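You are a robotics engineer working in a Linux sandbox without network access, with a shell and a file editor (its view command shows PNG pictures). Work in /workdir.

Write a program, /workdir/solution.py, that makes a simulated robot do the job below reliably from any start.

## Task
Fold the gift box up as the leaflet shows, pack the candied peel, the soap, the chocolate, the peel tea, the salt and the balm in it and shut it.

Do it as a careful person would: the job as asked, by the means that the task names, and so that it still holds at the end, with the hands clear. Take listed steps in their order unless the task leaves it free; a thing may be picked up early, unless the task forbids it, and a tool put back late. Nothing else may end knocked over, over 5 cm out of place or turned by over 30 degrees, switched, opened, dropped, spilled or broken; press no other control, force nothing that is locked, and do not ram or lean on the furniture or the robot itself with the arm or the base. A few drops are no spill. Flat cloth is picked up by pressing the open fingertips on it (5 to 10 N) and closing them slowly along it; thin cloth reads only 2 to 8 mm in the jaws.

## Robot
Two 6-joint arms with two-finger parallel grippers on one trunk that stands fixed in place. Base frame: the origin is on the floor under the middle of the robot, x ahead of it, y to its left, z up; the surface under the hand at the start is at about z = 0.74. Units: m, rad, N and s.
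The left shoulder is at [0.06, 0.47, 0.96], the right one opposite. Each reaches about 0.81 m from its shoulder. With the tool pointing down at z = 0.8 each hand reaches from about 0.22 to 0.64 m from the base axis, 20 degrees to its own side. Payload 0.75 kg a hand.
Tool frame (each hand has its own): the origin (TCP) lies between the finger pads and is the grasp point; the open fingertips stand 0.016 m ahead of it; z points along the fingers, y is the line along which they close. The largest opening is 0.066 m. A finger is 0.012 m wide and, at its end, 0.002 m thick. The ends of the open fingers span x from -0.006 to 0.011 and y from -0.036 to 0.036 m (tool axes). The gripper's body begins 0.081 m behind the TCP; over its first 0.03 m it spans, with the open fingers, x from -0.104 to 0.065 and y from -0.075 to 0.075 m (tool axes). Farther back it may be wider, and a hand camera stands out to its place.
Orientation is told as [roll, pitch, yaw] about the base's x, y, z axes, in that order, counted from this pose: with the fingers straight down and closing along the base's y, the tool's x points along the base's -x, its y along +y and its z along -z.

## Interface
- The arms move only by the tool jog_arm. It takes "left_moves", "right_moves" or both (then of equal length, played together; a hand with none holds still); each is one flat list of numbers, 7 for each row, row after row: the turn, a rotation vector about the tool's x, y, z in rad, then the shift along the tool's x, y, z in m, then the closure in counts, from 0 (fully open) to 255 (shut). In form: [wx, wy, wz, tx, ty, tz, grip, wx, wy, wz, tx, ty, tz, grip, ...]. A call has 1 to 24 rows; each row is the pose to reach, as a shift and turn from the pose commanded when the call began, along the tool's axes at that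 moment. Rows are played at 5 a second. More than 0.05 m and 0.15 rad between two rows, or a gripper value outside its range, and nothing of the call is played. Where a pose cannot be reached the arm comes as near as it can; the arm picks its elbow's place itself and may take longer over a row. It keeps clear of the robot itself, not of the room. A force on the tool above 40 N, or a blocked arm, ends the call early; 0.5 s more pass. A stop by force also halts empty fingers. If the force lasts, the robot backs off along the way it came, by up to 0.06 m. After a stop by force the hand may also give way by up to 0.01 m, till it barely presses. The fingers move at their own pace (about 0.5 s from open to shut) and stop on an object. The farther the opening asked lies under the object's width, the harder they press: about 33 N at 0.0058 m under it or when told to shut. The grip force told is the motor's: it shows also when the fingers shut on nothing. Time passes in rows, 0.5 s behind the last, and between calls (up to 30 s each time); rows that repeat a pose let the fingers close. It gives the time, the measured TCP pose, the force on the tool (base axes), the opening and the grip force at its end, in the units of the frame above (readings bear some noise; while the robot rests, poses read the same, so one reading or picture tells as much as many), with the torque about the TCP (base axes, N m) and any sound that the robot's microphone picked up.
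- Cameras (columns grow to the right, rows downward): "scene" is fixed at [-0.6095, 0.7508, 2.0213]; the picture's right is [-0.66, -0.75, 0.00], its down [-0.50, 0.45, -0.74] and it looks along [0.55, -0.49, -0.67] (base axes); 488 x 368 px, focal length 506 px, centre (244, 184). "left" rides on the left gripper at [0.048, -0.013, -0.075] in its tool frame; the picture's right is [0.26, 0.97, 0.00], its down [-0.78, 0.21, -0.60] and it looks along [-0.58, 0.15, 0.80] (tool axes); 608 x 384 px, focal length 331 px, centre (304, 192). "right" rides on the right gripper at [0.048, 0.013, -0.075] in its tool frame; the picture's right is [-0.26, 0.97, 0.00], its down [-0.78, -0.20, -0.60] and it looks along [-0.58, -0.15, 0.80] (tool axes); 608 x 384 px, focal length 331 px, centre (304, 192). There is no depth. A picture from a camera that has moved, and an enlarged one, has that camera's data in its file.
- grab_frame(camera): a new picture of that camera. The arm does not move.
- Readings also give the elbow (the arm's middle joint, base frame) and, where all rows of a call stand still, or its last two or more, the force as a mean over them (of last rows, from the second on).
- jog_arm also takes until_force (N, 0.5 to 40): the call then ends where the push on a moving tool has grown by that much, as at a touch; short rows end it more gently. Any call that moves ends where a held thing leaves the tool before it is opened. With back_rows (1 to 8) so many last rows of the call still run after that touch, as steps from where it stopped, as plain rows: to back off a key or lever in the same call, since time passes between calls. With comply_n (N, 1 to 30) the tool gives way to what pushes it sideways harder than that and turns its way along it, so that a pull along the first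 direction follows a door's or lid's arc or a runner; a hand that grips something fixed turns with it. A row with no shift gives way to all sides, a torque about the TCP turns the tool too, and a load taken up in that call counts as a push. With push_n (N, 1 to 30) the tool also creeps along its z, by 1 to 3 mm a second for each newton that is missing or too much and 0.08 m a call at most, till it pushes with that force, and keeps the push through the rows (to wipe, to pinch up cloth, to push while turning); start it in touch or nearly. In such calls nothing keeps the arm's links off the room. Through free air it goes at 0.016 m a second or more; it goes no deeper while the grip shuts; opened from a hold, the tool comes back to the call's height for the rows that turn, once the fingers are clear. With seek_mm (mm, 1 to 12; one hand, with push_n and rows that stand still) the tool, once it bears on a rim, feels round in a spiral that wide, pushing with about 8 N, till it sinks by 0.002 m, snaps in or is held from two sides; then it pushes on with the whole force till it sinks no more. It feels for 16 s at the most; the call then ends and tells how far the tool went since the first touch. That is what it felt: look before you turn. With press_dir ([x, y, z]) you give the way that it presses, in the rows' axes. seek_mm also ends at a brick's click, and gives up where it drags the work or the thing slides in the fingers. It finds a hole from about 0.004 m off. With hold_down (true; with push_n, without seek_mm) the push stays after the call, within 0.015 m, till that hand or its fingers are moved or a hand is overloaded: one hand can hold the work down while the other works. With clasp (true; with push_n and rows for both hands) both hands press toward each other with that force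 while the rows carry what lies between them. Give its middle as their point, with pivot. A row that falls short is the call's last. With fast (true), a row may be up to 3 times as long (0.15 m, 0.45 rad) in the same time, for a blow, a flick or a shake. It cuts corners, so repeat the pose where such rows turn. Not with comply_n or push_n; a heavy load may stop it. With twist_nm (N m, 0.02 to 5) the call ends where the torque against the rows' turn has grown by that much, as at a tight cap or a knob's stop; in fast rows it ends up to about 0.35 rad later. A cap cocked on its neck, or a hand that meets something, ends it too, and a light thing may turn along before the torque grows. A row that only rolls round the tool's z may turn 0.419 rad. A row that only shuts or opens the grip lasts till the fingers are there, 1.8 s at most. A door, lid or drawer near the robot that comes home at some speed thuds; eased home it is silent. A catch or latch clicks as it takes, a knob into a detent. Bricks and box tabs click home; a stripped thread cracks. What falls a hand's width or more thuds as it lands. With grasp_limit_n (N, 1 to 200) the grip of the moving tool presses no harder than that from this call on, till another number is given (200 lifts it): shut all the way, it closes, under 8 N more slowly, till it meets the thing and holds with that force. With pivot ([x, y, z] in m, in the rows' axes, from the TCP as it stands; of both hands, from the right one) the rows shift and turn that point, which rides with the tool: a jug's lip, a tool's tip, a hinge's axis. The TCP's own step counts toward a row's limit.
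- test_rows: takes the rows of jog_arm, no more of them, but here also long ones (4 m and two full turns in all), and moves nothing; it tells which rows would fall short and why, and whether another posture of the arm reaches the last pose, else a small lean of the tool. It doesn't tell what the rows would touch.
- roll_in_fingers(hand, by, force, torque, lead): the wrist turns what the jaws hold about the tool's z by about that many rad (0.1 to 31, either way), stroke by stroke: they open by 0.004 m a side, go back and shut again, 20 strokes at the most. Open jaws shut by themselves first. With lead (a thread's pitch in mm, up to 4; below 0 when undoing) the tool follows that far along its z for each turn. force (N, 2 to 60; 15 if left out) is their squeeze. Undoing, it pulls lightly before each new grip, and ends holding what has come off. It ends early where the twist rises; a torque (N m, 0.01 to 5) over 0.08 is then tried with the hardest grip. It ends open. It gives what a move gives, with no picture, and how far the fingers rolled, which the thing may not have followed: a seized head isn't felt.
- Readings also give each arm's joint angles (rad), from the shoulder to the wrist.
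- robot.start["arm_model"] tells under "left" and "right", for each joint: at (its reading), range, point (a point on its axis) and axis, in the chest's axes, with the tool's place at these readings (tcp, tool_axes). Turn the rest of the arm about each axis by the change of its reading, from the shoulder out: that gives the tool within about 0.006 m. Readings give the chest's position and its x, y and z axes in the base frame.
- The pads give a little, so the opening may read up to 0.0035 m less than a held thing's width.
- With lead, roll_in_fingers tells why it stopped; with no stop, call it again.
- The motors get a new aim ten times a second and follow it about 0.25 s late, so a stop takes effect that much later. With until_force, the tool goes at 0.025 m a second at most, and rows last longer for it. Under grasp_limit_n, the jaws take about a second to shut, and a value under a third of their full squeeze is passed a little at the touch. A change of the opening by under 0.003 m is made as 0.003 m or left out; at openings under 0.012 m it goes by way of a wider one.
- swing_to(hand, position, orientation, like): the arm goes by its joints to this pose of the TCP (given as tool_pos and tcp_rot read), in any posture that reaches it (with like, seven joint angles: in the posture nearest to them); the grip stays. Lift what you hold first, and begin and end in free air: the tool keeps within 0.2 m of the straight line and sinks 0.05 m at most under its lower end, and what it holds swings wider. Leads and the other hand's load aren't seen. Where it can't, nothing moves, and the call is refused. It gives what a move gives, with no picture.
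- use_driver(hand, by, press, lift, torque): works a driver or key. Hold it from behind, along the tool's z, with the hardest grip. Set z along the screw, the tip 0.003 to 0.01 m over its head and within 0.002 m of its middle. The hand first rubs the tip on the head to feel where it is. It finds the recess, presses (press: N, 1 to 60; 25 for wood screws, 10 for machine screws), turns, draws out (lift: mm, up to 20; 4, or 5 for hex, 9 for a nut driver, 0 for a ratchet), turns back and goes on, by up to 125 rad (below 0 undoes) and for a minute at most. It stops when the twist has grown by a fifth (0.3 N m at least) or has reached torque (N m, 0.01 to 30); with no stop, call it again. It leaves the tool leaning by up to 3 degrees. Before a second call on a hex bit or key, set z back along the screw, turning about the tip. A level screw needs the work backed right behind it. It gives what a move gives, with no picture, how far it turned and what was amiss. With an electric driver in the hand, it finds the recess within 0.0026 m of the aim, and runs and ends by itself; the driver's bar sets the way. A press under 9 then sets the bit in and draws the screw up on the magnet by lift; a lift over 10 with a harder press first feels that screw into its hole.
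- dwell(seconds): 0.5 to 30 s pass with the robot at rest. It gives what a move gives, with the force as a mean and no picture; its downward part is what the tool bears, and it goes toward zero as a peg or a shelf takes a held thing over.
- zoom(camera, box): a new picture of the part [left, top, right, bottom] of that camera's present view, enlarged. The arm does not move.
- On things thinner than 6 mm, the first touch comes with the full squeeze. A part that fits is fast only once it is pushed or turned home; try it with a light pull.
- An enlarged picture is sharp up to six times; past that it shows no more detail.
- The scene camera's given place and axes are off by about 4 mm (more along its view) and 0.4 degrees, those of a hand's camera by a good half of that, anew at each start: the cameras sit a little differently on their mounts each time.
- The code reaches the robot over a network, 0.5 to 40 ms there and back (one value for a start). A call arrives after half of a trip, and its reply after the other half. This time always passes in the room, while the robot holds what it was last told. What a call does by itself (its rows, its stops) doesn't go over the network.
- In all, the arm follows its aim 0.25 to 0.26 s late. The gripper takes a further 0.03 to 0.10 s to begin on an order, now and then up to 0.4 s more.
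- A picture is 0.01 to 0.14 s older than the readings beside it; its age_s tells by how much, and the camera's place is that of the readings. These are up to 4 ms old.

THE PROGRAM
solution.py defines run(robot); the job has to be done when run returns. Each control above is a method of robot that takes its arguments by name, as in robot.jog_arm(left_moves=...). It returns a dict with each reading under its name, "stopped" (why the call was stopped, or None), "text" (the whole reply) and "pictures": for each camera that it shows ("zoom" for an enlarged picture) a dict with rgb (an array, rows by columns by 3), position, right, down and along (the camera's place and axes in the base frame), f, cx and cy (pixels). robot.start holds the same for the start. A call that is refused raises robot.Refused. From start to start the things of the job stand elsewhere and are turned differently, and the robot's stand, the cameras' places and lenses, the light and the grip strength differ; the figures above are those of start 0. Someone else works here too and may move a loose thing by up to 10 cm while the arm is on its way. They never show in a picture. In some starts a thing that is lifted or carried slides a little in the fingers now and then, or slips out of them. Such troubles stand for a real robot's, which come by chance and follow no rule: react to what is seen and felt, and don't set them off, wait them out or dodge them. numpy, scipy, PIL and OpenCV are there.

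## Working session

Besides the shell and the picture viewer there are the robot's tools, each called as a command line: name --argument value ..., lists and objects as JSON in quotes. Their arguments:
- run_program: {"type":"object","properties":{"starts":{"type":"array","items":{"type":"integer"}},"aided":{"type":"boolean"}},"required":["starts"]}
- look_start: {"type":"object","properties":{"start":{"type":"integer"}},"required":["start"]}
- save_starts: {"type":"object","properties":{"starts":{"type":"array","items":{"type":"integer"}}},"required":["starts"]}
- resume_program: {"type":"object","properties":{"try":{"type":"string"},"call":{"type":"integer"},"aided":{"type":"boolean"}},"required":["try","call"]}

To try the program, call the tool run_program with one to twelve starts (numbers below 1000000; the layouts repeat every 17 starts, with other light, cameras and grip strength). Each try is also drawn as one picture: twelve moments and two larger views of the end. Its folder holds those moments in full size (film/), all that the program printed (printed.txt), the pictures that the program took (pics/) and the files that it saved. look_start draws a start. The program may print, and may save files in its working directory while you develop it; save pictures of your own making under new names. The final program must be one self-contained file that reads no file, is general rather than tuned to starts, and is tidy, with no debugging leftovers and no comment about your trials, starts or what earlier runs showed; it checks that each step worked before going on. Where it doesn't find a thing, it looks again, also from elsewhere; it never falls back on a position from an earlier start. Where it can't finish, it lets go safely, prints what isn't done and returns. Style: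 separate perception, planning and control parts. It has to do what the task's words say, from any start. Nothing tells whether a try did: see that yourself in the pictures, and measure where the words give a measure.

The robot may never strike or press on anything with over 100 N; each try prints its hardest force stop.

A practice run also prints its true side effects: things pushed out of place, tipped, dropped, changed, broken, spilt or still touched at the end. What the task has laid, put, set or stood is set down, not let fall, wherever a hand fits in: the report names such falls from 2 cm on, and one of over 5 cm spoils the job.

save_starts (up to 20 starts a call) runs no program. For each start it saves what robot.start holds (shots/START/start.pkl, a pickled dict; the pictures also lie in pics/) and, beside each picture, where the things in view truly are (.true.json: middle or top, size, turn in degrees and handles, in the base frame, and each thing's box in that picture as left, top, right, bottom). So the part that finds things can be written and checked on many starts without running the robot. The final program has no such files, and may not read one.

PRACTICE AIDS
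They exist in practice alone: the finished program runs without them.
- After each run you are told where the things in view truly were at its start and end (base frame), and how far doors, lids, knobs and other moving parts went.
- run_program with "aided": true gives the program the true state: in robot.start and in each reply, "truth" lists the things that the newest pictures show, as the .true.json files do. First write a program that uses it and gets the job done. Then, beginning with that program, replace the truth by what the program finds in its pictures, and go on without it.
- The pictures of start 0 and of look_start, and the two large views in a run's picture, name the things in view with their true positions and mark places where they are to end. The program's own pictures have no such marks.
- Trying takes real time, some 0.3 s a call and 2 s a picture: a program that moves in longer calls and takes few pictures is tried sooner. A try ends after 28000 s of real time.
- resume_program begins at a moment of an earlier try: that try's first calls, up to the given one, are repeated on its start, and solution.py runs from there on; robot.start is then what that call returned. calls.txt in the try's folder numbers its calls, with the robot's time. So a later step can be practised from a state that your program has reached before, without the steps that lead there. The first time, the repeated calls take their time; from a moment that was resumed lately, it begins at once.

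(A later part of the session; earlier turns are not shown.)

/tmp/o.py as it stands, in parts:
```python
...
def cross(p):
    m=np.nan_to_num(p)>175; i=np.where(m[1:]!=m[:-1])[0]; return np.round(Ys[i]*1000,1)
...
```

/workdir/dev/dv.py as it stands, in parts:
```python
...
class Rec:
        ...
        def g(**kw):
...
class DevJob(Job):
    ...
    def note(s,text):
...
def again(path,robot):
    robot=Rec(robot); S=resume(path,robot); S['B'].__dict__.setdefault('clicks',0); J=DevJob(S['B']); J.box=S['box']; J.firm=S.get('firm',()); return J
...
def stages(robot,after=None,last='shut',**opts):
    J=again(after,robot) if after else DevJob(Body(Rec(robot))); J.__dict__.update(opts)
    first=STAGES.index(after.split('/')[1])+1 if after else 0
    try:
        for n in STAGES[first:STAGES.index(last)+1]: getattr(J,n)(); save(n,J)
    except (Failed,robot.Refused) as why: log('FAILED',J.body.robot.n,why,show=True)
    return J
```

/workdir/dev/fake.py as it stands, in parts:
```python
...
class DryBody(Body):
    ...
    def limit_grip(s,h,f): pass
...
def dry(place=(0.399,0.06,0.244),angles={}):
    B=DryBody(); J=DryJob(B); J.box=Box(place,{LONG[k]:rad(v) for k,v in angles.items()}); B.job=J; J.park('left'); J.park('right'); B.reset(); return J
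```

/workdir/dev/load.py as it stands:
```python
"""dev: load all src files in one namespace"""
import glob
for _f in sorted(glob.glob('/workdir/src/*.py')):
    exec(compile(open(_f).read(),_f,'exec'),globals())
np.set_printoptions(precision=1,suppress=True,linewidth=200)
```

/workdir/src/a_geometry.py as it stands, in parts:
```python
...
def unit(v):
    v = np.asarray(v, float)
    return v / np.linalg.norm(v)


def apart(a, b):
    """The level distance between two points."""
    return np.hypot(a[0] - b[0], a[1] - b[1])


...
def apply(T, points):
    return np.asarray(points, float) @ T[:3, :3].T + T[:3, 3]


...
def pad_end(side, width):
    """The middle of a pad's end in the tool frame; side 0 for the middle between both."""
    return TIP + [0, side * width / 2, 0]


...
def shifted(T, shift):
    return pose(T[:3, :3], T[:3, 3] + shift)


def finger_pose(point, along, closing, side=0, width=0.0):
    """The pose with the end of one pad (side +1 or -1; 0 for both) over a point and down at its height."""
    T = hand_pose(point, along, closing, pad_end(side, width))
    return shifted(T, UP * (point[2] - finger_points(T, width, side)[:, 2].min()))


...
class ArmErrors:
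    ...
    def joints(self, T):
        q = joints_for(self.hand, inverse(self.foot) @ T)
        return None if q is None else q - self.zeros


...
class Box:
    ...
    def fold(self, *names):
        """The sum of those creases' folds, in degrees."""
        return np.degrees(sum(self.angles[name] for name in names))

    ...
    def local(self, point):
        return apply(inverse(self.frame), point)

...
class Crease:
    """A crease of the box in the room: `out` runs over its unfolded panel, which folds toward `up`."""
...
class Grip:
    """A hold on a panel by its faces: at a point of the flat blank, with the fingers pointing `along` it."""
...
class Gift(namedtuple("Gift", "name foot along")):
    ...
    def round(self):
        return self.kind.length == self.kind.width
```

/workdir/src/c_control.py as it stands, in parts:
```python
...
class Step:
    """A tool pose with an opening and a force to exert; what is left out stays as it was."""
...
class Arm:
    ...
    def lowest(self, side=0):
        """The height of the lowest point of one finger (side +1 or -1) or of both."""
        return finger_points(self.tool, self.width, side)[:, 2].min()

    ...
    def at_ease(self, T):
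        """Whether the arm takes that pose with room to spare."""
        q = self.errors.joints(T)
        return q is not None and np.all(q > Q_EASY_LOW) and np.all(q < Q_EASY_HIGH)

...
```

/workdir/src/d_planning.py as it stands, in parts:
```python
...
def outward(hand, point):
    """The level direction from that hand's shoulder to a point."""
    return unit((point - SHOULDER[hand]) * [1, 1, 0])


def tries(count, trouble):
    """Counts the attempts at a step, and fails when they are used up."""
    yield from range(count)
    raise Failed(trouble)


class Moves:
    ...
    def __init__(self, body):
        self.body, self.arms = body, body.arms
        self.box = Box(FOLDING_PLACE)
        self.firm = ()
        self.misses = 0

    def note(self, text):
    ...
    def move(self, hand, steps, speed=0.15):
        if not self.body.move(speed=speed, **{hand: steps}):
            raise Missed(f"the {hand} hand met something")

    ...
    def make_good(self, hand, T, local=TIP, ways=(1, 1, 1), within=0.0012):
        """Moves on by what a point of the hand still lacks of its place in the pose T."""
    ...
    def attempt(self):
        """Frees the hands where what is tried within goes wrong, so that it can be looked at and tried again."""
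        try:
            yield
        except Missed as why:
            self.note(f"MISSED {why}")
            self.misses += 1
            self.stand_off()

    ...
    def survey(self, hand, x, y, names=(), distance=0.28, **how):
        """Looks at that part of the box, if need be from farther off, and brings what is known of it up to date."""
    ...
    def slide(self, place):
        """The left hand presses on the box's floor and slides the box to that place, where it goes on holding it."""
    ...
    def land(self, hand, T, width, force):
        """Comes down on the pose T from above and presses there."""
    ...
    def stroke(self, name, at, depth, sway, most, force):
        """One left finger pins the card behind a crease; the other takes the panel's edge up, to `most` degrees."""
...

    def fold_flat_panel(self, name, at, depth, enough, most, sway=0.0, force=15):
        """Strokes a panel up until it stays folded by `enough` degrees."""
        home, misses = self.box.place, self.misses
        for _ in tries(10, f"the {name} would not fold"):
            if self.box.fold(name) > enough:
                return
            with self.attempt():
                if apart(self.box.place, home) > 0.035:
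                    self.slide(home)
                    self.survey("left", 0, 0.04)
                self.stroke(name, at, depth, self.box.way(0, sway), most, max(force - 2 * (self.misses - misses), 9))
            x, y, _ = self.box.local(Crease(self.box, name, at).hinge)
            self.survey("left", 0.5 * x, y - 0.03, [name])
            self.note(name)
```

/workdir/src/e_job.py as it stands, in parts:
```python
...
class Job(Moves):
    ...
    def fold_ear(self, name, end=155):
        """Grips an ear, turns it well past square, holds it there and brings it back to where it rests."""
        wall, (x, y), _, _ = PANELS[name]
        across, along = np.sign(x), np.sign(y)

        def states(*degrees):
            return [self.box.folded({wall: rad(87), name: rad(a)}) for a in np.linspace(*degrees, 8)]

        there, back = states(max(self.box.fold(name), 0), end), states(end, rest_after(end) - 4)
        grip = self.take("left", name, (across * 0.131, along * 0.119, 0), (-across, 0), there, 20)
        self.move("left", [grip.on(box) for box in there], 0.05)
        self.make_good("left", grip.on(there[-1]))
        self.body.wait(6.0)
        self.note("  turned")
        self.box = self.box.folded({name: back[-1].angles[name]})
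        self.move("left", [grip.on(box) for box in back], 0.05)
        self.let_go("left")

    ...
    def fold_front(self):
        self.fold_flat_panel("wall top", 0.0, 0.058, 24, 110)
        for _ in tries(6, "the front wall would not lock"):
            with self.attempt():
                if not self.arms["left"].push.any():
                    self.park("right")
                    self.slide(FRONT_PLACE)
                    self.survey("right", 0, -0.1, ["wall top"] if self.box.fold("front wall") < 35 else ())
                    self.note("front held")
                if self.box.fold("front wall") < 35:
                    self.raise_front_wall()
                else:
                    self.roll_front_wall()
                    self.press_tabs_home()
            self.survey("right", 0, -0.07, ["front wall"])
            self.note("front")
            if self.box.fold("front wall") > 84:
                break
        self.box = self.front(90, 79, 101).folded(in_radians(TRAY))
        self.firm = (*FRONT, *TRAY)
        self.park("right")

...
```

resume_program --try "063_start11" --call 238 --aided true

```text
start 11: the program ran to its end; ended at 1129 s after 571 calls; force stops 0; side effects: none; picture: runs/065_start11/film.png
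truly, at the start (base frame, m): gift box middle [0.399, 0.06, 0.741], turned 14.0 degrees; candied peel middle [0.353, -0.23, 0.749], turned -71.0 degrees; gift box inside top [0.398, 0.061, 0.743], turned 14.0 degrees; soap middle [0.479, -0.242, 0.749], turned -123.0 degrees; chocolate middle [0.572, -0.156, 0.748], turned -77.0 degrees; peel tea middle [0.299, -0.372, 0.749], turned -97.0 degrees; salt middle [0.419, -0.365, 0.749], turned -114.0 degrees; balm middle [0.607, -0.331, 0.748], turned -76.0 degrees; gift box left side middle [0.278, 0.029, 0.741], turned to 0.0 degrees (shut 90.0, open 0.0); gift box left front ear middle [0.305, -0.075, 0.741], turned to -0.0 degrees (shut 90.0, open 0.0); gift box left back ear middle [0.252, 0.133, 0.741], turned to 0.0 degrees (shut 90.0, open 0.0); gift box front wall middle [0.426, -0.046, 0.741], turned to -0.0 degrees (shut 90.0, open 0.0); gift box wall top middle [0.433, -0.076, 0.741], turned to -0.0 degrees (shut 90.0, open 0.0); gift box back wall middle [0.372, 0.166, 0.741], turned to -0.0 degrees (shut 90.0, open 0.0); gift box inner wall middle [0.441, -0.106, 0.741], turned to -0.0 degrees (shut 90.0, open 0.0); gift box left lid wing middle [0.236, 0.242, 0.741], turned to 0.0 degrees (shut 90.0, open 0.0)
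truly, at the end (base frame, m): gift box middle [0.353, 0.249, 0.742], turned -8.0 degrees; candied peel middle [0.353, -0.23, 0.749], turned -71.0 degrees; gift box inside top [0.353, 0.25, 0.743], turned -8.0 degrees; soap middle [0.479, -0.242, 0.749], turned -123.0 degrees; chocolate middle [0.572, -0.156, 0.748], turned -77.0 degrees; peel tea middle [0.299, -0.372, 0.749], turned -97.0 degrees; salt middle [0.419, -0.365, 0.749], turned -114.0 degrees; gift box left front ear middle [0.273, 0.179, 0.771], turned to 87.3 degrees (shut 90.0, open 0.0); gift box wall top middle [0.333, 0.11, 0.742], turned to 0.2 degrees (shut 90.0, open 0.0); gift box front wall middle [0.338, 0.14, 0.742], turned to -0.0 degrees (shut 90.0, open 0.0); gift box inner wall middle [0.329, 0.08, 0.742], turned to 0.3 degrees (shut 90.0, open 0.0); gift box right front ear middle [0.411, 0.16, 0.771], turned to 87.1 degrees (shut 90.0, open 0.0); gift box left side middle [0.255, 0.262, 0.769], turned to 86.4 degrees (shut 90.0, open 0.0); gift box right side middle [0.451, 0.235, 0.769], turned to 85.0 degrees (shut 90.0, open 0.0); gift box left back ear middle [0.295, 0.338, 0.771], turned to 86.3 degrees (shut 90.0, open 0.0); gift box right back ear middle [0.433, 0.318, 0.771], turned to 86.1 degrees (shut 90.0, open 0.0)
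truly, parts that move: gift box left side turns from 90 (shut) to 0 (open) degrees: 0 at the start, 0 to 146.9 on the way, 86.4 at the end; gift box left front ear turns from 90 (shut) to 0 (open) degrees: -0 at the start, -25.3 to 155.8 on the way, 87.3 at the end; gift box left back ear turns from 90 (shut) to 0 (open) degrees: 0 at the start, -25.6 to 155.3 on the way, 86.3 at the end; gift box front wall turns from 90 (shut) to 0 (open) degrees: -0 at the start, -6.7 to 0.2 on the way, -0 at the end; gift box wall top turns from 90 (shut) to 0 (open) degrees: -0 at the start, -0.2 to 12.5 on the way, 0.2 at the end; gift box back wall turns from 90 (shut) to 0 (open) degrees: -0 at the start, -1.5 to 0.6 on the way, 0 at the end; gift box inner wall turns from 90 (shut) to 0 (open) degrees: -0 at the start, -0.1 to 11.4 on the way, 0.3 at the end; gift box left lid wing turns from 90 (shut) to 0 (open) degrees: 0 at the start, 0 to 0 on the way, 0 at the end
CKPT square_sides 323 box [0.367, 0.213, 0.742] y0 t0 RS=89.7 LS=87.3 LBE=-10.6 RFE=-18.7 LFE=-10.4
CKPT fold_ears 429 box [0.361, 0.217, 0.742] y2 t0 RS=85.1 LS=86.4 RBE=86.1 LBE=86.3 RFE=87.2 LFE=87.3
FAILED 809 the wall top would not fold
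```

```bash
cd /workdir; cut -c1-230 runs/065_start11/log.txt | sed -n '1,30p'; echo ...; cut -c1-200 runs/065_start11/log.txt | grep -A28 "CKPT fold_ears"; echo; grep -A16 "CKPT fold_ears" runs/063_start11/log.txt | cut -c1-200
```

```text
[248]   gripped: L w=2.1 sq=15 F=3 e=[ 0.6  1.1 -0.7] | box [0.366, 0.204, 0.741] y5 t0 LS=76.6
[264]   side 139.0 next 15: L w=0.0 sq=5 F=11 e=[-0.5 -1.5  4.7] R w=0.0 sq=19 F=17 e=[ 2.3 -0.2 -2.2] | box [0.367, 0.213, 0.741] y0 t0 LS=140.1 LBE=-6.8 RFE=-1.3 LFE=-6.9
[266]   side 140.9 next 19: L w=0.0 sq=5 F=12 e=[-0.4 -1.5  2.8] R w=0.0 sq=19 F=16 e=[ 2.2 -0.2 -2.2] | box [0.367, 0.213, 0.741] y0 t0 LS=141.7 LBE=-10.7 RFE=-1.3 LFE=-10.6
[268]   side 141.8 next 22: L w=0.0 sq=5 F=11 e=[-0.2 -1.2  2. ] R w=0.0 sq=18 F=16 e=[ 2.2 -0.2 -2.2] | box [0.367, 0.213, 0.741] y0 t0 LS=142.7 LBE=-13.5 RFE=-1.3 LFE=-13.3
[270]   side 143.0 next 25: L w=0.0 sq=6 F=13 e=[-1.3 -0.3 -0.1] R w=0.0 sq=19 F=16 e=[ 2.2 -0.2 -2.2] | box [0.367, 0.213, 0.741] y0 t0 LS=143.6 LBE=-15.8 RFE=-1.3 LFE=-15.6
[272]   side 143.2 next 27: L w=0.0 sq=5 F=14 e=[-3.  -0.  -1.7] R w=0.0 sq=19 F=16 e=[ 2.3 -0.2 -2.2] | box [0.367, 0.213, 0.741] y0 t0 LS=144.2 LBE=-17.4 RFE=-1.3 LFE=-17.2
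[274]   side 144.1 next 29: L w=0.0 sq=5 F=13 e=[-3.   0.2 -2.6] R w=0.0 sq=19 F=16 e=[ 2.3 -0.2 -2.2] | box [0.367, 0.213, 0.741] y0 t0 LS=145.1 LBE=-19.3 RFE=-1.3 LFE=-19.1
[276]   side 144.7 next 30: L w=0.0 sq=5 F=15 e=[-2.9  0.6 -3. ] R w=0.0 sq=19 F=16 e=[ 2.3 -0.2 -2.3] | box [0.367, 0.213, 0.741] y0 t0 LS=145.8 LBE=-21.4 RFE=-1.3 LFE=-21.2
[278]   side 145.2 next 31: L w=0.0 sq=5 F=14 e=[-3.7  0.6 -4. ] R w=0.0 sq=19 F=16 e=[ 2.3 -0.2 -2.3] | box [0.367, 0.213, 0.741] y0 t0 LS=146.4 LBE=-23.2 RFE=-1.3 LFE=-23
[280]   side 145.3 next 32: L w=0.0 sq=5 F=15 e=[-4.3  0.9 -4.5] R w=0.0 sq=19 F=17 e=[ 2.3 -0.2 -2.3] | box [0.367, 0.213, 0.741] y0 t0 LS=146.4 LBE=-23.8 RFE=-1.3 LFE=-23.6
[282]   side 145.7 next 32: L w=0.0 sq=5 F=14 e=[-4.1  1.1 -4.7] R w=0.0 sq=19 F=17 e=[ 2.3 -0.2 -2.3] | box [0.367, 0.213, 0.741] y0 t0 LS=146.4 LBE=-24.1 RFE=-1.3 LFE=-23.8
[284]   side 146.0 next 33: L w=0.0 sq=5 F=15 e=[-4.2  1.2 -5. ] R w=0.0 sq=19 F=16 e=[ 2.3 -0.2 -2.3] | box [0.367, 0.213, 0.741] y0 t0 LS=146.9 LBE=-25 RFE=-1.3 LFE=-24.7
[286]   side 146.1 next 33: L w=0.0 sq=5 F=15 e=[-4.4  1.5 -5.2] R w=0.0 sq=19 F=16 e=[ 2.3 -0.2 -2.3] | box [0.367, 0.213, 0.741] y0 t0 LS=146.9 LBE=-25.6 RFE=-1.3 LFE=-25.3
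[291] left side: (366.9,210.1,0.1) RS=79 LS=87 LBE=-12 LFE=-12 sh=0.96 | box [0.367, 0.213, 0.742] y0 t0 RS=79 LS=87.3 LBE=-10.6 RFE=-1.3 LFE=-10.4
[296]   side 134.9 next 18: L w=0.0 sq=5 F=9 e=[1.5 1.4 8.4] R w=0.0 sq=19 F=17 e=[ 2.2 -0.2 -2.2] | box [0.367, 0.213, 0.741] y0 t0 RS=136.9 RBE=-2.6 RFE=-2.8 LFE=-10.4
[298]   side 137.7 next 24: L w=0.0 sq=5 F=11 e=[0.1 1.7 6.5] R w=0.0 sq=19 F=17 e=[ 2.2 -0.2 -2.2] | box [0.367, 0.213, 0.741] y0 t0 RS=139.4 RBE=-5.8 RFE=-5.9 LFE=-10.4
[300]   side 141.5 next 28: L w=0.0 sq=5 F=15 e=[-1.7  1.7  3.7] R w=0.0 sq=19 F=15 e=[ 2.3 -0.1 -2.2] | box [0.367, 0.213, 0.741] y0 t0 RS=143.1 RBE=-12.2 RFE=-12.1 LFE=-10.4
[302]   side 143.6 next 30: L w=0.0 sq=5 F=16 e=[-2.7  1.8  2.3] R w=0.0 sq=19 F=15 e=[ 2.3 -0.2 -2.3] | box [0.367, 0.213, 0.741] y0 t0 RS=145.5 RBE=-18.9 RFE=-18.8 LFE=-10.4
[304]   side 146.0 next 30: L w=0.0 sq=6 F=17 e=[-3.9  1.7  0.7] R w=0.0 sq=19 F=16 e=[ 2.3 -0.2 -2.3] | box [0.367, 0.213, 0.741] y0 t0 RS=147.4 RBE=-24.3 RFE=-24.2 LFE=-10.4
[306]   side 147.2 next 30: L w=0.0 sq=5 F=15 e=[-4.4  1.6 -0.2] R w=0.0 sq=19 F=16 e=[ 2.3 -0.2 -2.3] | box [0.367, 0.213, 0.741] y0 t0 RS=148.7 RBE=-28.2 RFE=-28.1 LFE=-10.4
[308]   side 147.8 next 29: L w=0.0 sq=5 F=16 e=[-4.6  1.6 -0.6] R w=0.0 sq=18 F=16 e=[ 2.3 -0.2 -2.3] | box [0.367, 0.213, 0.741] y0 t0 RS=149.3 RBE=-30.7 RFE=-30.4 LFE=-10.4
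[310]   side 148.3 next 27: L w=0.0 sq=5 F=14 e=[-4.7  1.8 -1.1] R w=0.0 sq=19 F=17 e=[ 2.3 -0.1 -2.3] | box [0.367, 0.213, 0.741] y0 t0 RS=150 RBE=-33.8 RFE=-33.5 LFE=-10.4
[312]   side 148.9 next 26: L w=0.0 sq=5 F=11 e=[-4.9  1.9 -1.5] R w=0.0 sq=19 F=16 e=[ 2.2 -0.1 -2.3] | box [0.367, 0.213, 0.741] y0 t0 RS=150.6 RBE=-36.8 RFE=-36.4 LFE=-10.4
[314]   side 149.1 next 24: L w=0.0 sq=5 F=10 e=[-5.   1.9 -1.6] R w=0.0 sq=19 F=17 e=[ 2.2 -0.1 -2.3] | box [0.367, 0.213, 0.741] y0 t0 RS=150.8 RBE=-38.6 RFE=-38.3 LFE=-10.4
[316]   side 149.1 next 22: L w=0.0 sq=5 F=9 e=[-5.1  1.8 -1.6] R w=0.0 sq=19 F=17 e=[ 2.2 -0.1 -2.3] | box [0.367, 0.213, 0.741] y0 t0 RS=150.8 RBE=-39.2 RFE=-38.8 LFE=-10.4
[318]   side 149.1 next 20: L w=0.0 sq=5 F=11 e=[-5.1  1.8 -1.6] R w=0.0 sq=19 F=16 e=[ 2.2 -0.1 -2.3] | box [0.367, 0.213, 0.741] y0 t0 RS=150.9 RBE=-39.5 RFE=-39.1 LFE=-10.4
[323] right side: (366.8,210.4,0.1) RS=90 LS=88 RBE=-19 LBE=-12 RFE=-19 LFE=-12 sh=0.95 | box [0.367, 0.213, 0.742] y0 t0 RS=89.7 LS=87.3 LBE=-10.6 RFE=-18.7 LFE=-10.4
CKPT square_sides 323 box [0.367, 0.213, 0.742] y0 t0 RS=89.7 LS=87.3 LBE=-10.6 RFE=-18.7 LFE=-10.4
[335]   gripped: L w=2.5 sq=25 F=3 e=[1.2 1.4 3.4] R w=0.0 sq=19 F=18 e=[ 1.7  1.4 -0.1] | box [0.365, 0.214, 0.742] y1 t0 LS=83.3 LBE=-2.2 LFE=-10.4 FW=-0.8
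[341]   turned: L w=2.1 sq=24 F=2 e=[-1.4  0.   4.2] R w=0.0 sq=19 F=18 e=[ 1.8  1.6 -0. ] | box [0.367, 0.214, 0.742] y0 t0 LS=86.3 LBE=155.3 RFE=-18.7 LFE=-10.4 FW=-1.2
...
CKPT fold_ears 429 box [0.361, 0.217, 0.742] y2 t0 RS=85.1 LS=86.4 RBE=86.1 LBE=86.3 RFE=87.2 LFE=87.3
[449]   level -1.2 rise 0.73: L w=65.9 sq=0 F=14 e=[-2.   2.   1.3] | box [0.36, 0.222, 0.742] y2 t0 RS=85.1 LS=86.4 RBE=86.1 RFE=87.2 LFE=87.3
[451]   touch: L w=63.2 sq=7 F=14 e=[-2.   2.8  0.4] | box [0.359, 0.226, 0.742] y1 t0 RS=85.1 LS=86.4 RBE=86.1 RFE=87.2 LFE=87.3
[455]   held 47 back 7.9 grip 53.6: L w=53.6 sq=0 F=7 e=[-5.1  6.1 -3. ] | box [0.358, 0.232, 0.742] y1 t0 RS=85.1 LS=86.4 RBE=86.1 RFE=87.2 LFE=87.3
[461] wall top: (356.8,231.2,0.4) RS=86 LS=87 RBE=86 LBE=87 RFE=88 LFE=87 sh=1.00 | box [0.357, 0.234, 0.742] y1 t0 RS=85.1 LS=86.4 LBE=86.3 RFE=87.2 LFE=87.3
[482]   level -1.2 rise 0.65: L w=65.9 sq=0 F=12 e=[-2.2  2.4  1.3] | box [0.36, 0.245, 0.742] y2 t0 RS=85.1 LS=86.4 RBE=86.1 RFE=87.2 LFE=87.3
[484]   touch: L w=64.5 sq=7 F=12 e=[-2.2  3.2  0.4] | box [0.358, 0.249, 0.742] y1 t0 RS=85.1 LS=86.4 RBE=86.1 RFE=87.2 LFE=87.3
[488]   held 47 back 7.9 grip 53.6: L w=53.8 sq=0 F=13 e=[-4.8  4.8 -2.8] | box [0.358, 0.254, 0.742] y0 t0 RS=85 LS=86.4 RBE=86.1 RFE=87.2 LFE=87.3
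[494] wall top: (357.4,252.8,0.3) RS=86 LS=87 RBE=86 LBE=87 RFE=87 LFE=87 sh=1.00 | box [0.357, 0.256, 0.742] y0 t0 RS=85 LS=86.4 LBE=86.3 RFE=87.2 LFE=87.3
[530]   level -1.6 rise 0.36: L w=65.9 sq=0 F=13 e=[-2.5  2.   0.2] | box [0.353, 0.225, 0.742] y1 t0 RS=85 LS=86.4 RBE=86.1 RFE=87.1 LFE=87.3
[532]   touch: L w=64.7 sq=7 F=13 e=[-1.8  3.1 -0.3] | box [0.351, 0.229, 0.742] y1 t0 RS=85 LS=86.4 RBE=86.1 RFE=87.1 LFE=87.3
[536]   held 47 back 7.9 grip 53.6: L w=53.6 sq=0 F=10 e=[-5.9  5.8 -3.5] | box [0.35, 0.235, 0.742] y0 t0 RS=85 LS=86.4 RBE=86.1 RFE=87.1 LFE=87.3
[542] wall top: (349.4,233.8,-0.5) RS=86 LS=87 RBE=86 LBE=87 RFE=87 LFE=87 sh=1.00 | box [0.35, 0.237, 0.742] y0 t0 RS=85 LS=86.4 LBE=86.3 RFE=87.1 LFE=87.3
[565]   level -1.2 rise 0.72: L w=65.9 sq=1 F=12 e=[-1.7  2.6  0.6] | box [0.351, 0.244, 0.742] y0 t0 RS=85 LS=86.4 RBE=86.1 RFE=87.1 LFE=87.3
[567]   touch: L w=64.5 sq=7 F=11 e=[-1.7  2.7 -0.2] | box [0.35, 0.247, 0.742] y0 t0 RS=85 LS=86.4 RBE=86.1 RFE=87.1 LFE=87.3
[571]   held 47 back 7.9 grip 53.6: L w=53.8 sq=0 F=13 e=[-6.4  5.2 -4. ] | box [0.349, 0.254, 0.742] y-1 t0 RS=85 LS=86.4 RBE=86.1 RFE=87.1 LFE=87.3
[577] wall top: (348.2,252.9,-1.5) RS=86 LS=87 RBE=86 LBE=87 RFE=87 LFE=87 sh=0.99 | box [0.348, 0.256, 0.742] y-1 t0 RS=85 LS=86.4 LBE=86.3 RFE=87.1 LFE=87.3
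[607]   level -1.2 rise 0.72: L w=65.9 sq=0 F=13 e=[-2.2  2.7  0.5] | box [0.357, 0.227, 0.742] y-1 t0 RS=85 LS=86.4 RBE=86.1 RFE=87.1 LFE=87.3
[609]   touch: L w=65.1 sq=7 F=13 e=[-1.5  2.2  0. ] | box [0.356, 0.229, 0.742] y-1 t0 RS=85 LS=86.4 RBE=86.1 RFE=87.1 LFE=87.3
[613]   held 47 back 7.9 grip 53.6: L w=54.6 sq=0 F=10 e=[-6.9  5.1 -3.6] | box [0.354, 0.238, 0.742] y-2 t0 RS=85 LS=86.4 LBE=86.3 RFE=87.1 LFE=87.3
[619] wall top: (353.5,237.4,-2.5) RS=86 LS=86 RBE=86 LBE=87 RFE=88 LFE=87 sh=0.99 | box [0.354, 0.24, 0.742] y-2 t0 RS=85 LS=86.4 LBE=86.3 RFE=87.1 LFE=87.3
[640]   level -1.2 rise 0.62: L w=65.9 sq=0 F=13 e=[1.  4.5 0.3] | box [0.356, 0.248, 0.742] y-2 t0 RS=85 LS=86.4 RBE=86.1 RFE=87.1 LFE=87.3
[642]   touch: L w=64.0 sq=7 F=13 e=[-2.6  2.8 -0. ] | box [0.354, 0.251, 0.742] y-2 t0 RS=85 LS=86.4 RBE=86.1 RFE=87.1 LFE=87.3
[646]   held 47 back 7.9 grip 53.6: L w=54.0 sq=0 F=14 e=[-5.7  4.5 -4. ] | box [0.354, 0.258, 0.742] y-3 t0 RS=85 LS=86.4 RBE=86.1 RFE=87.1 LFE=87.3
[652] wall top: (353.6,256.0,-3.6) RS=86 LS=86 RBE=86 LBE=87 RFE=87 LFE=87 sh=0.99 | box [0.354, 0.259, 0.742] y-3 t0 RS=85 LS=86.4 LBE=86.3 RFE=87.1 LFE=87.3
[688]   level -1.2 rise 0.61: L w=65.9 sq=0 F=12 e=[-2.2  2.3  0.5] | box [0.353, 0.223, 0.742] y-3 t0 RS=85 LS=86.4 RBE=86.1 RFE=87.1 LFE=87.3
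[690]   touch: L w=64.7 sq=8 F=13 e=[-1.4  2.7 -0.2] | box [0.352, 0.226, 0.742] y-4 t0 RS=85 LS=86.4 RBE=86.1 RFE=87.1 LFE=87.3
[694]   held 47 back 7.9 grip 53.6: L w=54.8 sq=0 F=12 e=[-5.4  4.7 -3.2] | box [0.351, 0.233, 0.742] y-5 t0 RS=85 LS=86.4 RBE=86.1 RFE=87.1 LFE=87.3
[700] wall top: (349.9,231.2,-4.8) RS=86 LS=87 RBE=87 LBE=87 RFE=89 LFE=87 sh=0.98 | box [0.35, 0.234, 0.742] y-5 t0 RS=85 LS=86.4 LBE=86.3 RFE=87.1 LFE=87.3

CKPT fold_ears 340 box [0.363, 0.215, 0.742] y1 t0 RS=79.6 LS=78.7 RBE=86.9 LBE=86.9 RFE=87.4 LFE=87.2
[355]   level -1.9 rise 0.65: L w=65.7 sq=0 F=15 e=[-0.6  0.5  0.9] | 
[356]   touch: L w=65.3 sq=6 F=12 e=[0.2 0.4 1. ] | 
[359]   held 47 back 7.7 grip 53.5: L w=54.8 sq=0 F=14 e=[-2.2  1.6 -2.3] | 
[365] wall top: (362.8,224.8,0.4) RS=81 LS=79 RBE=87 LBE=87 RFE=89 LFE=87 WT=3 sh=0.89 | box [0.363, 0.227, 0.742] y1 t0 RS=79.5 LS=78.7 LBE=86.9 RFE=87.4 LFE=87.2 WT=3.5 IW=-1.3
[380]   level -1.9 rise 0.57: L w=65.7 sq=0 F=16 e=[-0.2 -0.2  0.7] | 
[381]   touch: L w=65.3 sq=7 F=11 e=[-0.2  0.3  0.7] | 
[384]   held 47 back 7.7 grip 53.5: L w=55.4 sq=3 F=17 e=[-2.5  0.8 -1.8] | 
[390] wall top: (362.2,236.3,-0.5) RS=81 LS=79 RBE=87 LBE=87 RFE=88 LFE=87 WT=15 sh=0.89 | box [0.363, 0.239, 0.742] y0 t0 RS=79.5 LS=78.6 LBE=86.9 RFE=87.3 LFE=87.2 WT=8.6 IW=7.8
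[399]   touch: L w=61.7 sq=6 F=15 e=[-0.1  0.2  0.8] | 
[401]   held 62 back 7.1 grip 51.2: L w=52.5 sq=7 F=18 e=[-2.   0.8 -1.4] | 
[407] wall top: (362.0,243.1,-1.5) RS=81 LS=79 RBE=87 LBE=87 RFE=89 LFE=87 WT=25 sh=0.89 | box [0.362, 0.246, 0.742] y-1 t0 RS=79.5 LS=78.6 LBE=86.9 RFE=87.3 LFE=87.2 WT=13 IW=13.6
[417] front held: (367.1,36.0,-1.0) RS=80 LS=79 RBE=89 LBE=87 RFE=89 LFE=87 WT=25 sh=0.97 | box [0.368, 0.039, 0.741] y-1 t0 RS=78.9 LS=78.4 RBE=86.2 LBE=86.9 RFE=87.3 LFE=87.2
[426]   gripped: L w=0.0 sq=0 F=10 e=[-0.4  0.3 -0. ] R w=7.1 sq=18 F=4 e=[0.6 1.  1.9] | 
[431]   raised: L w=0.0 sq=0 F=11 e=[ 0.8  2.4 -0. ] R w=3.6 sq=24 F=13 e=[-2.4  0.1  5.3] | 
[437] front: (369.1,38.7,-0.3) RS=80 LS=78 RBE=90 LBE=87 RFE=89 LFE=87 FW=42 WT=9 IW=21 sh=0.97 | box [0.369, 0.041, 0.741] y0 t0 RS=78.9 LS=78.3 RBE=86.2 LBE=86.9 RFE=88.5 WT=14.5 IW=14.6
[440]   ready: L w=0.0 sq=0 F=11 e=[0.7 2.5 0.1] R w=65.9 sq=0 F=7 e=[ 0.3 -0.3  0.4] | 
```

```bash
cd /workdir; head -3 runs/065_start11/calls.txt | cut -c1-200; sed -n '425,432p' runs/065_start11/calls.txt | cut -c1-160; tail -2 runs/065_start11/calls.txt | cut -c1-160; grep -v "side 1" runs/065_start11/log.txt | sed -n '4,18p' | cut -c1-230
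cat > dev/x_stroke.py <<'E'
from dv import *
def trial(J,name,at,depth,force,limit,rolls=(4,10,16,22),over=0.010):
    self=J; hand='left'; arm=J.arms[hand]; crease=Crease(J.box,name,at); sway=J.box.way(0,0); r=J.body.robot
    side = 1 if np.cross(crease.up, crease.out) @ outward(hand, crease.hinge) < 0 else -1
    def rolled(point, finger, degrees, gap):
        return finger_pose(point, unit(sway - crease.way(degrees + 90)), side * crease.way(degrees), finger, gap)
    self.body.limit_grip(hand, limit)
    width = min(depth + 0.014, OPEN)
    foot = crease.hinge + (depth + 0.006) * crease.out - CARD / 2 * UP
    self.land(hand, rolled(foot, side, -6, width), width, 3)
    foot = foot - 0.007 * crease.out
    self.move(hand, [shifted(arm.goal, -0.007 * crease.out)], 0.02)
    self.make_good(hand, rolled(foot, side, -6, width), pad_end(side, width), (1, 1, 0), 0.0015)
    foot = apply(arm.tool, pad_end(side, width)) * [1, 1, 0] + TABLE * UP
    self.move(hand, [Step(rolled(foot, side, -5, width), push=-force * UP)], 0.02)
    level = arm.lowest(side)
    for degrees in np.arange(-3.0, 1.5, 0.35):
        self.move(hand, [rolled(foot, side, degrees, width)], 0.02)
        if arm.lowest(side) > max(level + 0.0003, arm.lowest(-side) - 0.0033): break
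    start, back = degrees, arm.width - depth
    pin = apply(arm.tool, pad_end(-side, arm.width)) * [1, 1, 0] + (TABLE + CARD) * UP
    def carried(degrees):
        gap = depth * np.cos(np.arcsin(back*np.sin(rad(degrees))/depth)) + back * np.cos(rad(degrees))
        return Step(rolled(pin, -side, degrees, gap), gap - over)
    out=[]
    def rec(tag):
        r.grab_frame(camera='left'); d={t['name']:t for t in r.truth}; g=lambda n:d.get('gift box '+n,{}).get('now','?')
        p=apply(arm.tool,pad_end(-side,arm.width))
        out.append(f"{tag}: w{arm.width*1000:.1f} s{arm.squeeze:.0f} F{np.linalg.norm(arm.force):.0f} piny{(p[1]-pin[1])*1000:.1f} z{(arm.lowest(-side)-TABLE)*1000:.1f}/{(arm.lowest(side)-TABLE)*1000:.1f} by{d['gift box']['centre'][1]*1000:.0f} {g('wall top')}/{g('inner wall')}")
    rec(f'lev{start:.1f}')
    self.move(hand,[carried(start)]*5,0.02); rec('t')
    a0=start
    for a in rolls:
        self.move(hand,[carried(x) for x in np.arange(a0,a,0.5 if a<=4 else 1.5)]+[carried(a)],0.035); a0=a; rec(a)
    self.move(hand,[carried(x) for x in np.arange(a0,0,-3)],0.05)
    self.move(hand,[Step(width=OPEN)]*3+[Step(arm.tool,push=0),shifted(arm.tool,0.012*UP)],0.05)
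    print(force,limit,' | '.join(out))
    J.survey('left',0,-0.15,[name])
E
cat > solution.py <<'E'
import sys; sys.path.insert(0,'/workdir/dev')
from x_stroke import *
def run(robot):
    J=again('065_start11/fold_ears',robot)
    for f,l in ((15,8),(22,8),(15,5),(22,5)):
        with J.attempt(): trial(J,'wall top',0,0.058,f,l)
        if J.box.place[1]>0.235: J.slide(EAR_PLACE); J.survey('left',0,0.04)
E
```

```text
1 2.3 s swing_to
2 3.6 s swing_to
3 6.1 s jog_arm
425 630.3 s jog_arm
426 631.3 s dwell
427 631.3 s grab_frame
428 633.1 s jog_arm
429 636.1 s jog_arm
430 636.8 s jog_arm
431 638.9 s jog_arm
432 639.8 s jog_arm
808 1128.9 s dwell
809 1128.9 s grab_frame
CKPT square_sides 323 box [0.367, 0.213, 0.742] y0 t0 RS=89.7 LS=87.3 LBE=-10.6 RFE=-18.7 LFE=-10.4
[335]   gripped: L w=2.5 sq=25 F=3 e=[1.2 1.4 3.4] R w=0.0 sq=19 F=18 e=[ 1.7  1.4 -0.1] | box [0.365, 0.214, 0.742] y1 t0 LS=83.3 LBE=-2.2 LFE=-10.4 FW=-0.8
[341]   turned: L w=2.1 sq=24 F=2 e=[-1.4  0.   4.2] R w=0.0 sq=19 F=18 e=[ 1.8  1.6 -0. ] | box [0.367, 0.214, 0.742] y0 t0 LS=86.3 LBE=155.3 RFE=-18.7 LFE=-10.4 FW=-1.2
[348] left back ear: (366.0,211.4,0.4) RS=90 LS=86 RBE=-19 LBE=87 RFE=-19 LFE=-12 sh=0.98 | box [0.366, 0.214, 0.742] y0 t0 LS=86.4 LBE=86.3 RFE=-18.7 LFE=-10.4 FW=-0.8
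[357]   gripped: L w=2.3 sq=24 F=8 e=[-1.2 -0.7  5.1] R w=0.0 sq=19 F=17 e=[ 2.2  1.7 -0. ] | box [0.37, 0.213, 0.742] y-1 t0 RS=84.2 RBE=-0.9 LFE=-10.4
[365]   turned: L w=2.1 sq=24 F=9 e=[ 2.4  0.9 10.2] R w=0.0 sq=19 F=18 e=[ 1.9  2.  -0. ] | box [0.366, 0.214, 0.741] y0 t0 RS=86.2 RBE=155.4 RFE=-18.6 LFE=-10.4
[372] right back ear: (364.4,212.4,0.8) RS=87 LS=87 RBE=86 LBE=87 RFE=-19 LFE=-12 sh=0.97 | box [0.365, 0.215, 0.742] y1 t0 LS=86.4 RBE=86.1 LBE=86.3 RFE=-18.6 LFE=-10.4 FW=-1.1
[383]   gripped: L w=2.3 sq=25 F=16 e=[-6.5 -3.1  2.7] R w=0.0 sq=19 F=18 e=[ 2.  2. -0.] | box [0.367, 0.214, 0.742] y0 t0 RS=83.9 LS=86.4 RBE=86.1 RFE=-2.2 LFE=-10.4
[391]   turned: L w=2.7 sq=24 F=15 e=[-3.1 -7.2  4.5] R w=0.0 sq=20 F=16 e=[1.  2.7 0. ] | box [0.363, 0.216, 0.742] y1 t1 RS=84.2 RBE=86.1 RFE=151.1 LFE=-10.4 FW=-2.3 WT=0.8 IW=0.9
[398] right front ear: (360.2,214.7,1.9) RS=86 LS=86 RBE=87 LBE=87 RFE=89 LFE=-12 sh=0.94 | box [0.361, 0.217, 0.742] y2 t0 LS=86.4 RBE=86.1 LBE=86.3 RFE=87.2 LFE=-10.4
[412]   gripped: L w=2.3 sq=24 F=6 e=[6.3 1.4 6.8] R w=0.0 sq=18 F=18 e=[ 3.6 -1.3  0.5] | box [0.361, 0.217, 0.742] y2 t0 RS=85.1 LS=83.5 LBE=86.3 RFE=87.2 LFE=-2.3
[420]   turned: L w=2.1 sq=24 F=10 e=[5.3 5.1 6.1] R w=0.0 sq=18 F=19 e=[ 3.8 -1.2  0.5] | box [0.361, 0.217, 0.742] y2 t0 LS=86.4 LBE=86.3 RFE=87.2 LFE=155.7
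[427] left front ear: (360.9,214.8,1.9) RS=85 LS=87 RBE=86 LBE=87 RFE=89 LFE=87 sh=0.94 | box [0.361, 0.217, 0.742] y2 t0 RS=85.1 LS=86.4 LBE=86.3 RFE=87.2 LFE=87.3 FW=-0.7
CKPT fold_ears 429 box [0.361, 0.217, 0.742] y2 t0 RS=85.1 LS=86.4 RBE=86.1 LBE=86.3 RFE=87.2 LFE=87.3
[449]   level -1.2 rise 0.73: L w=65.9 sq=0 F=14 e=[-2.   2.   1.3] | box [0.36, 0.222, 0.742] y2 t0 RS=85.1 LS=86.4 RBE=86.1 RFE=87.2 LFE=87.3
```

resume_program --try "065_start11" --call 429 --aided true

```text
start 11: the program ran to its end; ended at 810 s after 167 calls; force stops 0; side effects: none; picture: runs/066_start11/film.png
truly, at the start (base frame, m): gift box middle [0.399, 0.06, 0.741], turned 14.0 degrees; candied peel middle [0.353, -0.23, 0.749], turned -71.0 degrees; gift box inside top [0.398, 0.061, 0.743], turned 14.0 degrees; soap middle [0.479, -0.242, 0.749], turned -123.0 degrees; chocolate middle [0.572, -0.156, 0.748], turned -77.0 degrees; peel tea middle [0.299, -0.372, 0.749], turned -97.0 degrees; salt middle [0.419, -0.365, 0.749], turned -114.0 degrees; balm middle [0.607, -0.331, 0.748], turned -76.0 degrees; gift box left side middle [0.278, 0.029, 0.741], turned to 0.0 degrees (shut 90.0, open 0.0); gift box left front ear middle [0.305, -0.075, 0.741], turned to -0.0 degrees (shut 90.0, open 0.0); gift box left back ear middle [0.252, 0.133, 0.741], turned to 0.0 degrees (shut 90.0, open 0.0); gift box front wall middle [0.426, -0.046, 0.741], turned to -0.0 degrees (shut 90.0, open 0.0); gift box wall top middle [0.433, -0.076, 0.741], turned to -0.0 degrees (shut 90.0, open 0.0); gift box back wall middle [0.372, 0.166, 0.741], turned to -0.0 degrees (shut 90.0, open 0.0); gift box inner wall middle [0.441, -0.106, 0.741], turned to -0.0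 degrees (shut 90.0, open 0.0); gift box left lid wing middle [0.236, 0.242, 0.741], turned to 0.0 degrees (shut 90.0, open 0.0)
truly, at the end (base frame, m): gift box middle [0.365, 0.217, 0.742], turned -1.0 degrees; candied peel middle [0.353, -0.23, 0.749], turned -71.0 degrees; gift box inside top [0.365, 0.219, 0.743], turned -1.0 degrees; soap middle [0.479, -0.242, 0.749], turned -123.0 degrees; chocolate middle [0.572, -0.156, 0.748], turned -77.0 degrees; peel tea middle [0.299, -0.372, 0.749], turned -97.0 degrees; salt middle [0.419, -0.365, 0.749], turned -114.0 degrees; gift box left back ear middle [0.298, 0.298, 0.771], turned to 86.3 degrees (shut 90.0, open 0.0); gift box left side middle [0.267, 0.219, 0.769], turned to 86.4 degrees (shut 90.0, open 0.0); gift box back wall middle [0.367, 0.326, 0.742], turned to -0.0 degrees (shut 90.0, open 0.0); gift box right back ear middle [0.436, 0.295, 0.771], turned to 86.1 degrees (shut 90.0, open 0.0); gift box left front ear middle [0.294, 0.139, 0.771], turned to 87.3 degrees (shut 90.0, open 0.0); gift box right side middle [0.464, 0.215, 0.769], turned to 85.0 degrees (shut 90.0, open 0.0); gift box lid middle [0.37, 0.43, 0.741], turned to 0.0 degrees (shut 90.0, open 0.0); gift box left lid wing middle [0.256, 0.436, 0.742], turned to 0.0 degrees (shut 90.0, open 0.0); gift box right front ear middle [0.433, 0.136, 0.771], turned to 87.1 degrees (shut 90.0, open 0.0)
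truly, parts that move: gift box left side turns from 90 (shut) to 0 (open) degrees: 0 at the start, 0 to 146.9 on the way, 86.4 at the end; gift box left front ear turns from 90 (shut) to 0 (open) degrees: -0 at the start, -25.3 to 155.8 on the way, 87.3 at the end; gift box left back ear turns from 90 (shut) to 0 (open) degrees: 0 at the start, -25.6 to 155.3 on the way, 86.3 at the end; gift box front wall turns from 90 (shut) to 0 (open) degrees: -0 at the start, -6.7 to 0.2 on the way, 0.1 at the end; gift box wall top turns from 90 (shut) to 0 (open) degrees: -0 at the start, -0.2 to 13.9 on the way, 1.1 at the end; gift box back wall turns from 90 (shut) to 0 (open) degrees: -0 at the start, -1.5 to 0.6 on the way, -0 at the end; gift box inner wall turns from 90 (shut) to 0 (open) degrees: -0 at the start, -0.1 to 13.2 on the way, 0.6 at the end; gift box left lid wing turns from 90 (shut) to 0 (open) degrees: 0 at the start, 0 to 0 on the way, 0 at the end
15 8 lev-1.2: w65.9 s0 F13 piny0.0 z3.2/1.2 by224 0.6/0.3 | t: w64.7 s8 F13 piny2.1 z3.4/1.4 by227 0.5/0.5 | 4: w64.5 s6 F11 piny2.9 z3.4/7.0 by228 3.4/3.1 | 10: w59.2 s4 F10 piny0.7 z3.4/12.9 by231 6.3/6.1 | 16: w54.6 s0 F11 piny-0.7 z3.4/17.6 by233 0.1/0.6 | 22: w54.6 s0 F11 piny0.9 z3.4/23.4 by234 0.1/0.6
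22 8 lev-0.5: w65.9 s0 F17 piny0.0 z3.2/1.3 by237 0.8/0.4 | t: w65.3 s7 F15 piny3.0 z3.5/1.9 by241 0.9/0.6 | 4: w65.1 s7 F16 piny3.2 z3.5/7.1 by241 3.5/3.1 | 10: w64.9 s6 F15 piny4.1 z3.3/13.4 by242 6.8/6.4 | 16: w64.3 s7 F16 piny3.9 z3.2/20.1 by242 10.4/9.8 | 22: w63.2 s6 F14 piny4.2 z3.3/26.3 by243 13.6/13.2
15 5 lev-1.2: w65.9 s0 F13 piny0.0 z2.6/0.3 by225 1.0/0.7 | t: w65.1 s5 F14 piny2.4 z2.7/0.5 by228 0.8/0.8 | 4: w64.9 s5 F12 piny4.0 z2.8/5.9 by229 3.8/3.3 | 10: w64.7 s4 F12 piny4.5 z2.6/12.4 by230 7.3/6.6 | 16: w64.3 s3 F10 piny4.8 z2.3/19.0 by230 11.0/10.0 | 22: w56.1 s0 F9 piny3.0 z2.6/22.8 by231 0.1/0.1
22 5 lev-1.2: w65.7 s1 F16 piny0.0 z2.7/0.1 by236 0.5/-0.1 | t: w65.3 s5 F14 piny2.8 z2.8/0.5 by238 0.5/0.3 | 4: w65.3 s5 F16 piny4.0 z2.5/5.5 by240 3.2/2.8 | 10: w65.1 s4 F15 piny4.8 z2.6/12.6 by240 6.8/6.2 | 16: w64.5 s4 F13 piny5.4 z2.6/19.5 by241 10.5/9.7 | 22: w64.0 s3 F15 piny5.3 z2.5/25.6 by241 13.9/12.9
```

```bash
cd /workdir; cat > /tmp/t4.py <<'E'
import sys; sys.path.insert(0,'/workdir/dev')
from fake import *
J=dry((0.368,0.21,0)); arm=J.arms['left']
for place in [(0.368,0.21,0),(0.378,0.2,0.06),(0.378,0.2,-0.06),(0.36,0.215,0)]:
  print(place)
  for name in ("left back ear","right back ear","right front ear","left front ear"):
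    wall,(x,y),_,_=PANELS[name]; ac,al=np.sign(x),np.sign(y); o=[]
    for side in (1,-1):
      g=Grip(name,(ac*0.131,al*0.119,0),(-ac,0),side)
      ok=[a for a in range(-30,160,5) if arm.at_ease(g.on(Box(place,{wall:rad(89),name:rad(a)})))]
      o.append((min(ok),max(ok),len(ok)) if ok else None)
    q=arm.errors.joints(g.on(Box(place,{wall:rad(89),name:rad(-20)})))
    print('  ',name,o,None if q is None else np.round(q,2).tolist())
E
cd /tmp; python3 t4.py
```

```text
(0.368, 0.21, 0)
   left back ear [(-30, 155, 32), (-30, 155, 38)] [0.63, 0.1, 2.53, -0.02, 0.5, 2.57]
   right back ear [(-30, 155, 33), (-30, 155, 38)] [0.34, 0.57, 1.68, 0.01, 0.91, -1.59]
   right front ear [(-30, 155, 38), (-30, 155, 33)] [0.73, 0.98, 0.88, 0.01, 1.29, -0.49]
   left front ear [(-30, 155, 38), (-30, 155, 32)] [1.09, 0.51, 1.8, -0.02, 0.83, 2.33]
(0.378, 0.2, 0.06)
   left back ear [(-30, 155, 32), (-30, 155, 38)] [0.68, 0.13, 2.48, -0.02, 0.52, 2.68]
   right back ear [(-30, 155, 33), (-30, 155, 38)] [0.34, 0.58, 1.66, 0.01, 0.92, -1.52]
   right front ear [(-30, 155, 38), (-25, 155, 32)] [0.72, 1.06, 0.72, 0.01, 1.37, -0.45]
   left front ear [(-30, 155, 38), (-30, 155, 32)] [1.07, 0.57, 1.69, -0.02, 0.88, 2.37]
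(0.378, 0.2, -0.06)
   left back ear [(-30, 155, 32), (-30, 155, 38)] [0.6, 0.14, 2.47, -0.02, 0.52, 2.47]
   right back ear [(-30, 155, 33), (-30, 155, 38)] [0.36, 0.63, 1.57, 0.01, 0.96, -1.62]
   right front ear [(-30, 155, 38), (-25, 155, 32)] [0.75, 1.05, 0.74, 0.01, 1.36, -0.53]
   left front ear [(-30, 155, 38), (-30, 155, 32)] [1.09, 0.52, 1.78, -0.02, 0.83, 2.26]
(0.36, 0.215, 0)
   left back ear [(-30, 155, 32), (-30, 155, 38)] [0.63, 0.08, 2.56, -0.02, 0.49, 2.57]
   right back ear [(-30, 155, 33), (-30, 155, 38)] [0.33, 0.55, 1.72, 0.01, 0.89, -1.59]
   right front ear [(-30, 155, 38), (-30, 155, 33)] [0.73, 0.94, 0.97, 0.01, 1.25, -0.49]
   left front ear [(-30, 155, 38), (-30, 155, 31)] [1.1, 0.49, 1.83, -0.02, 0.81, 2.34]
```

```bash
cd /workdir; python3 - <<'E'
p='src/e_job.py'; s=open(p).read()
s=s.replace("states(max(self.box.fold(name), 0), end)","states(max(self.box.fold(name), -22), end)")
s=s.replace("{wall: rad(87), name: rad(a)}","{wall: rad(89.5), name: rad(a)}")
s=s.replace('self.fold_flat_panel("wall top", 0.0, 0.058, 24, 110)','self.fold_flat_panel("wall top", 0.0, 0.058, 24, 110, force=22)')
open(p,'w').write(s)
p='src/d_planning.py'; s=open(p).read()
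a=s.index('    def fold_flat_panel')
s=s[:a]+'''    def fold_flat_panel(self, name, at, depth, enough, most, sway=0.0, force=16):
        """Strokes a panel up until it stays folded by `enough` degrees: more firmly after a slip, less after a stop."""
        home = self.box.place
        for _ in tries(10, f"the {name} would not fold"):
            before, change = self.box.fold(name), -3
            if before > enough:
                return
            with self.attempt():
                if apart(self.box.place, home) > 0.035:
                    self.slide(home)
                    self.survey("left", 0, 0.04)
                self.stroke(name, at, depth, self.box.way(0, sway), most, force)
                change = 3
            x, y, _ = self.box.local(Crease(self.box, name, at).hinge)
            self.survey("left", 0.5 * x, y - 0.03, [name])
            self.note(f"{name} force {force}")
            if change < 0 or self.box.fold(name) < before + 8:
                force = np.clip(force + change, 9, 28)
'''
s=s.replace('''        self.misses = 0
''','').replace('''            self.misses += 1
''','')
open(p,'w').write(s)
E
cat > solution.py <<'E'
import sys; sys.path.insert(0,'/workdir/dev')
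from dv import *
def run(robot):
    stages(robot,'065_start11/square_sides','fold_front',verbose=True,watch='right')
E
```

```text
(no output)
```

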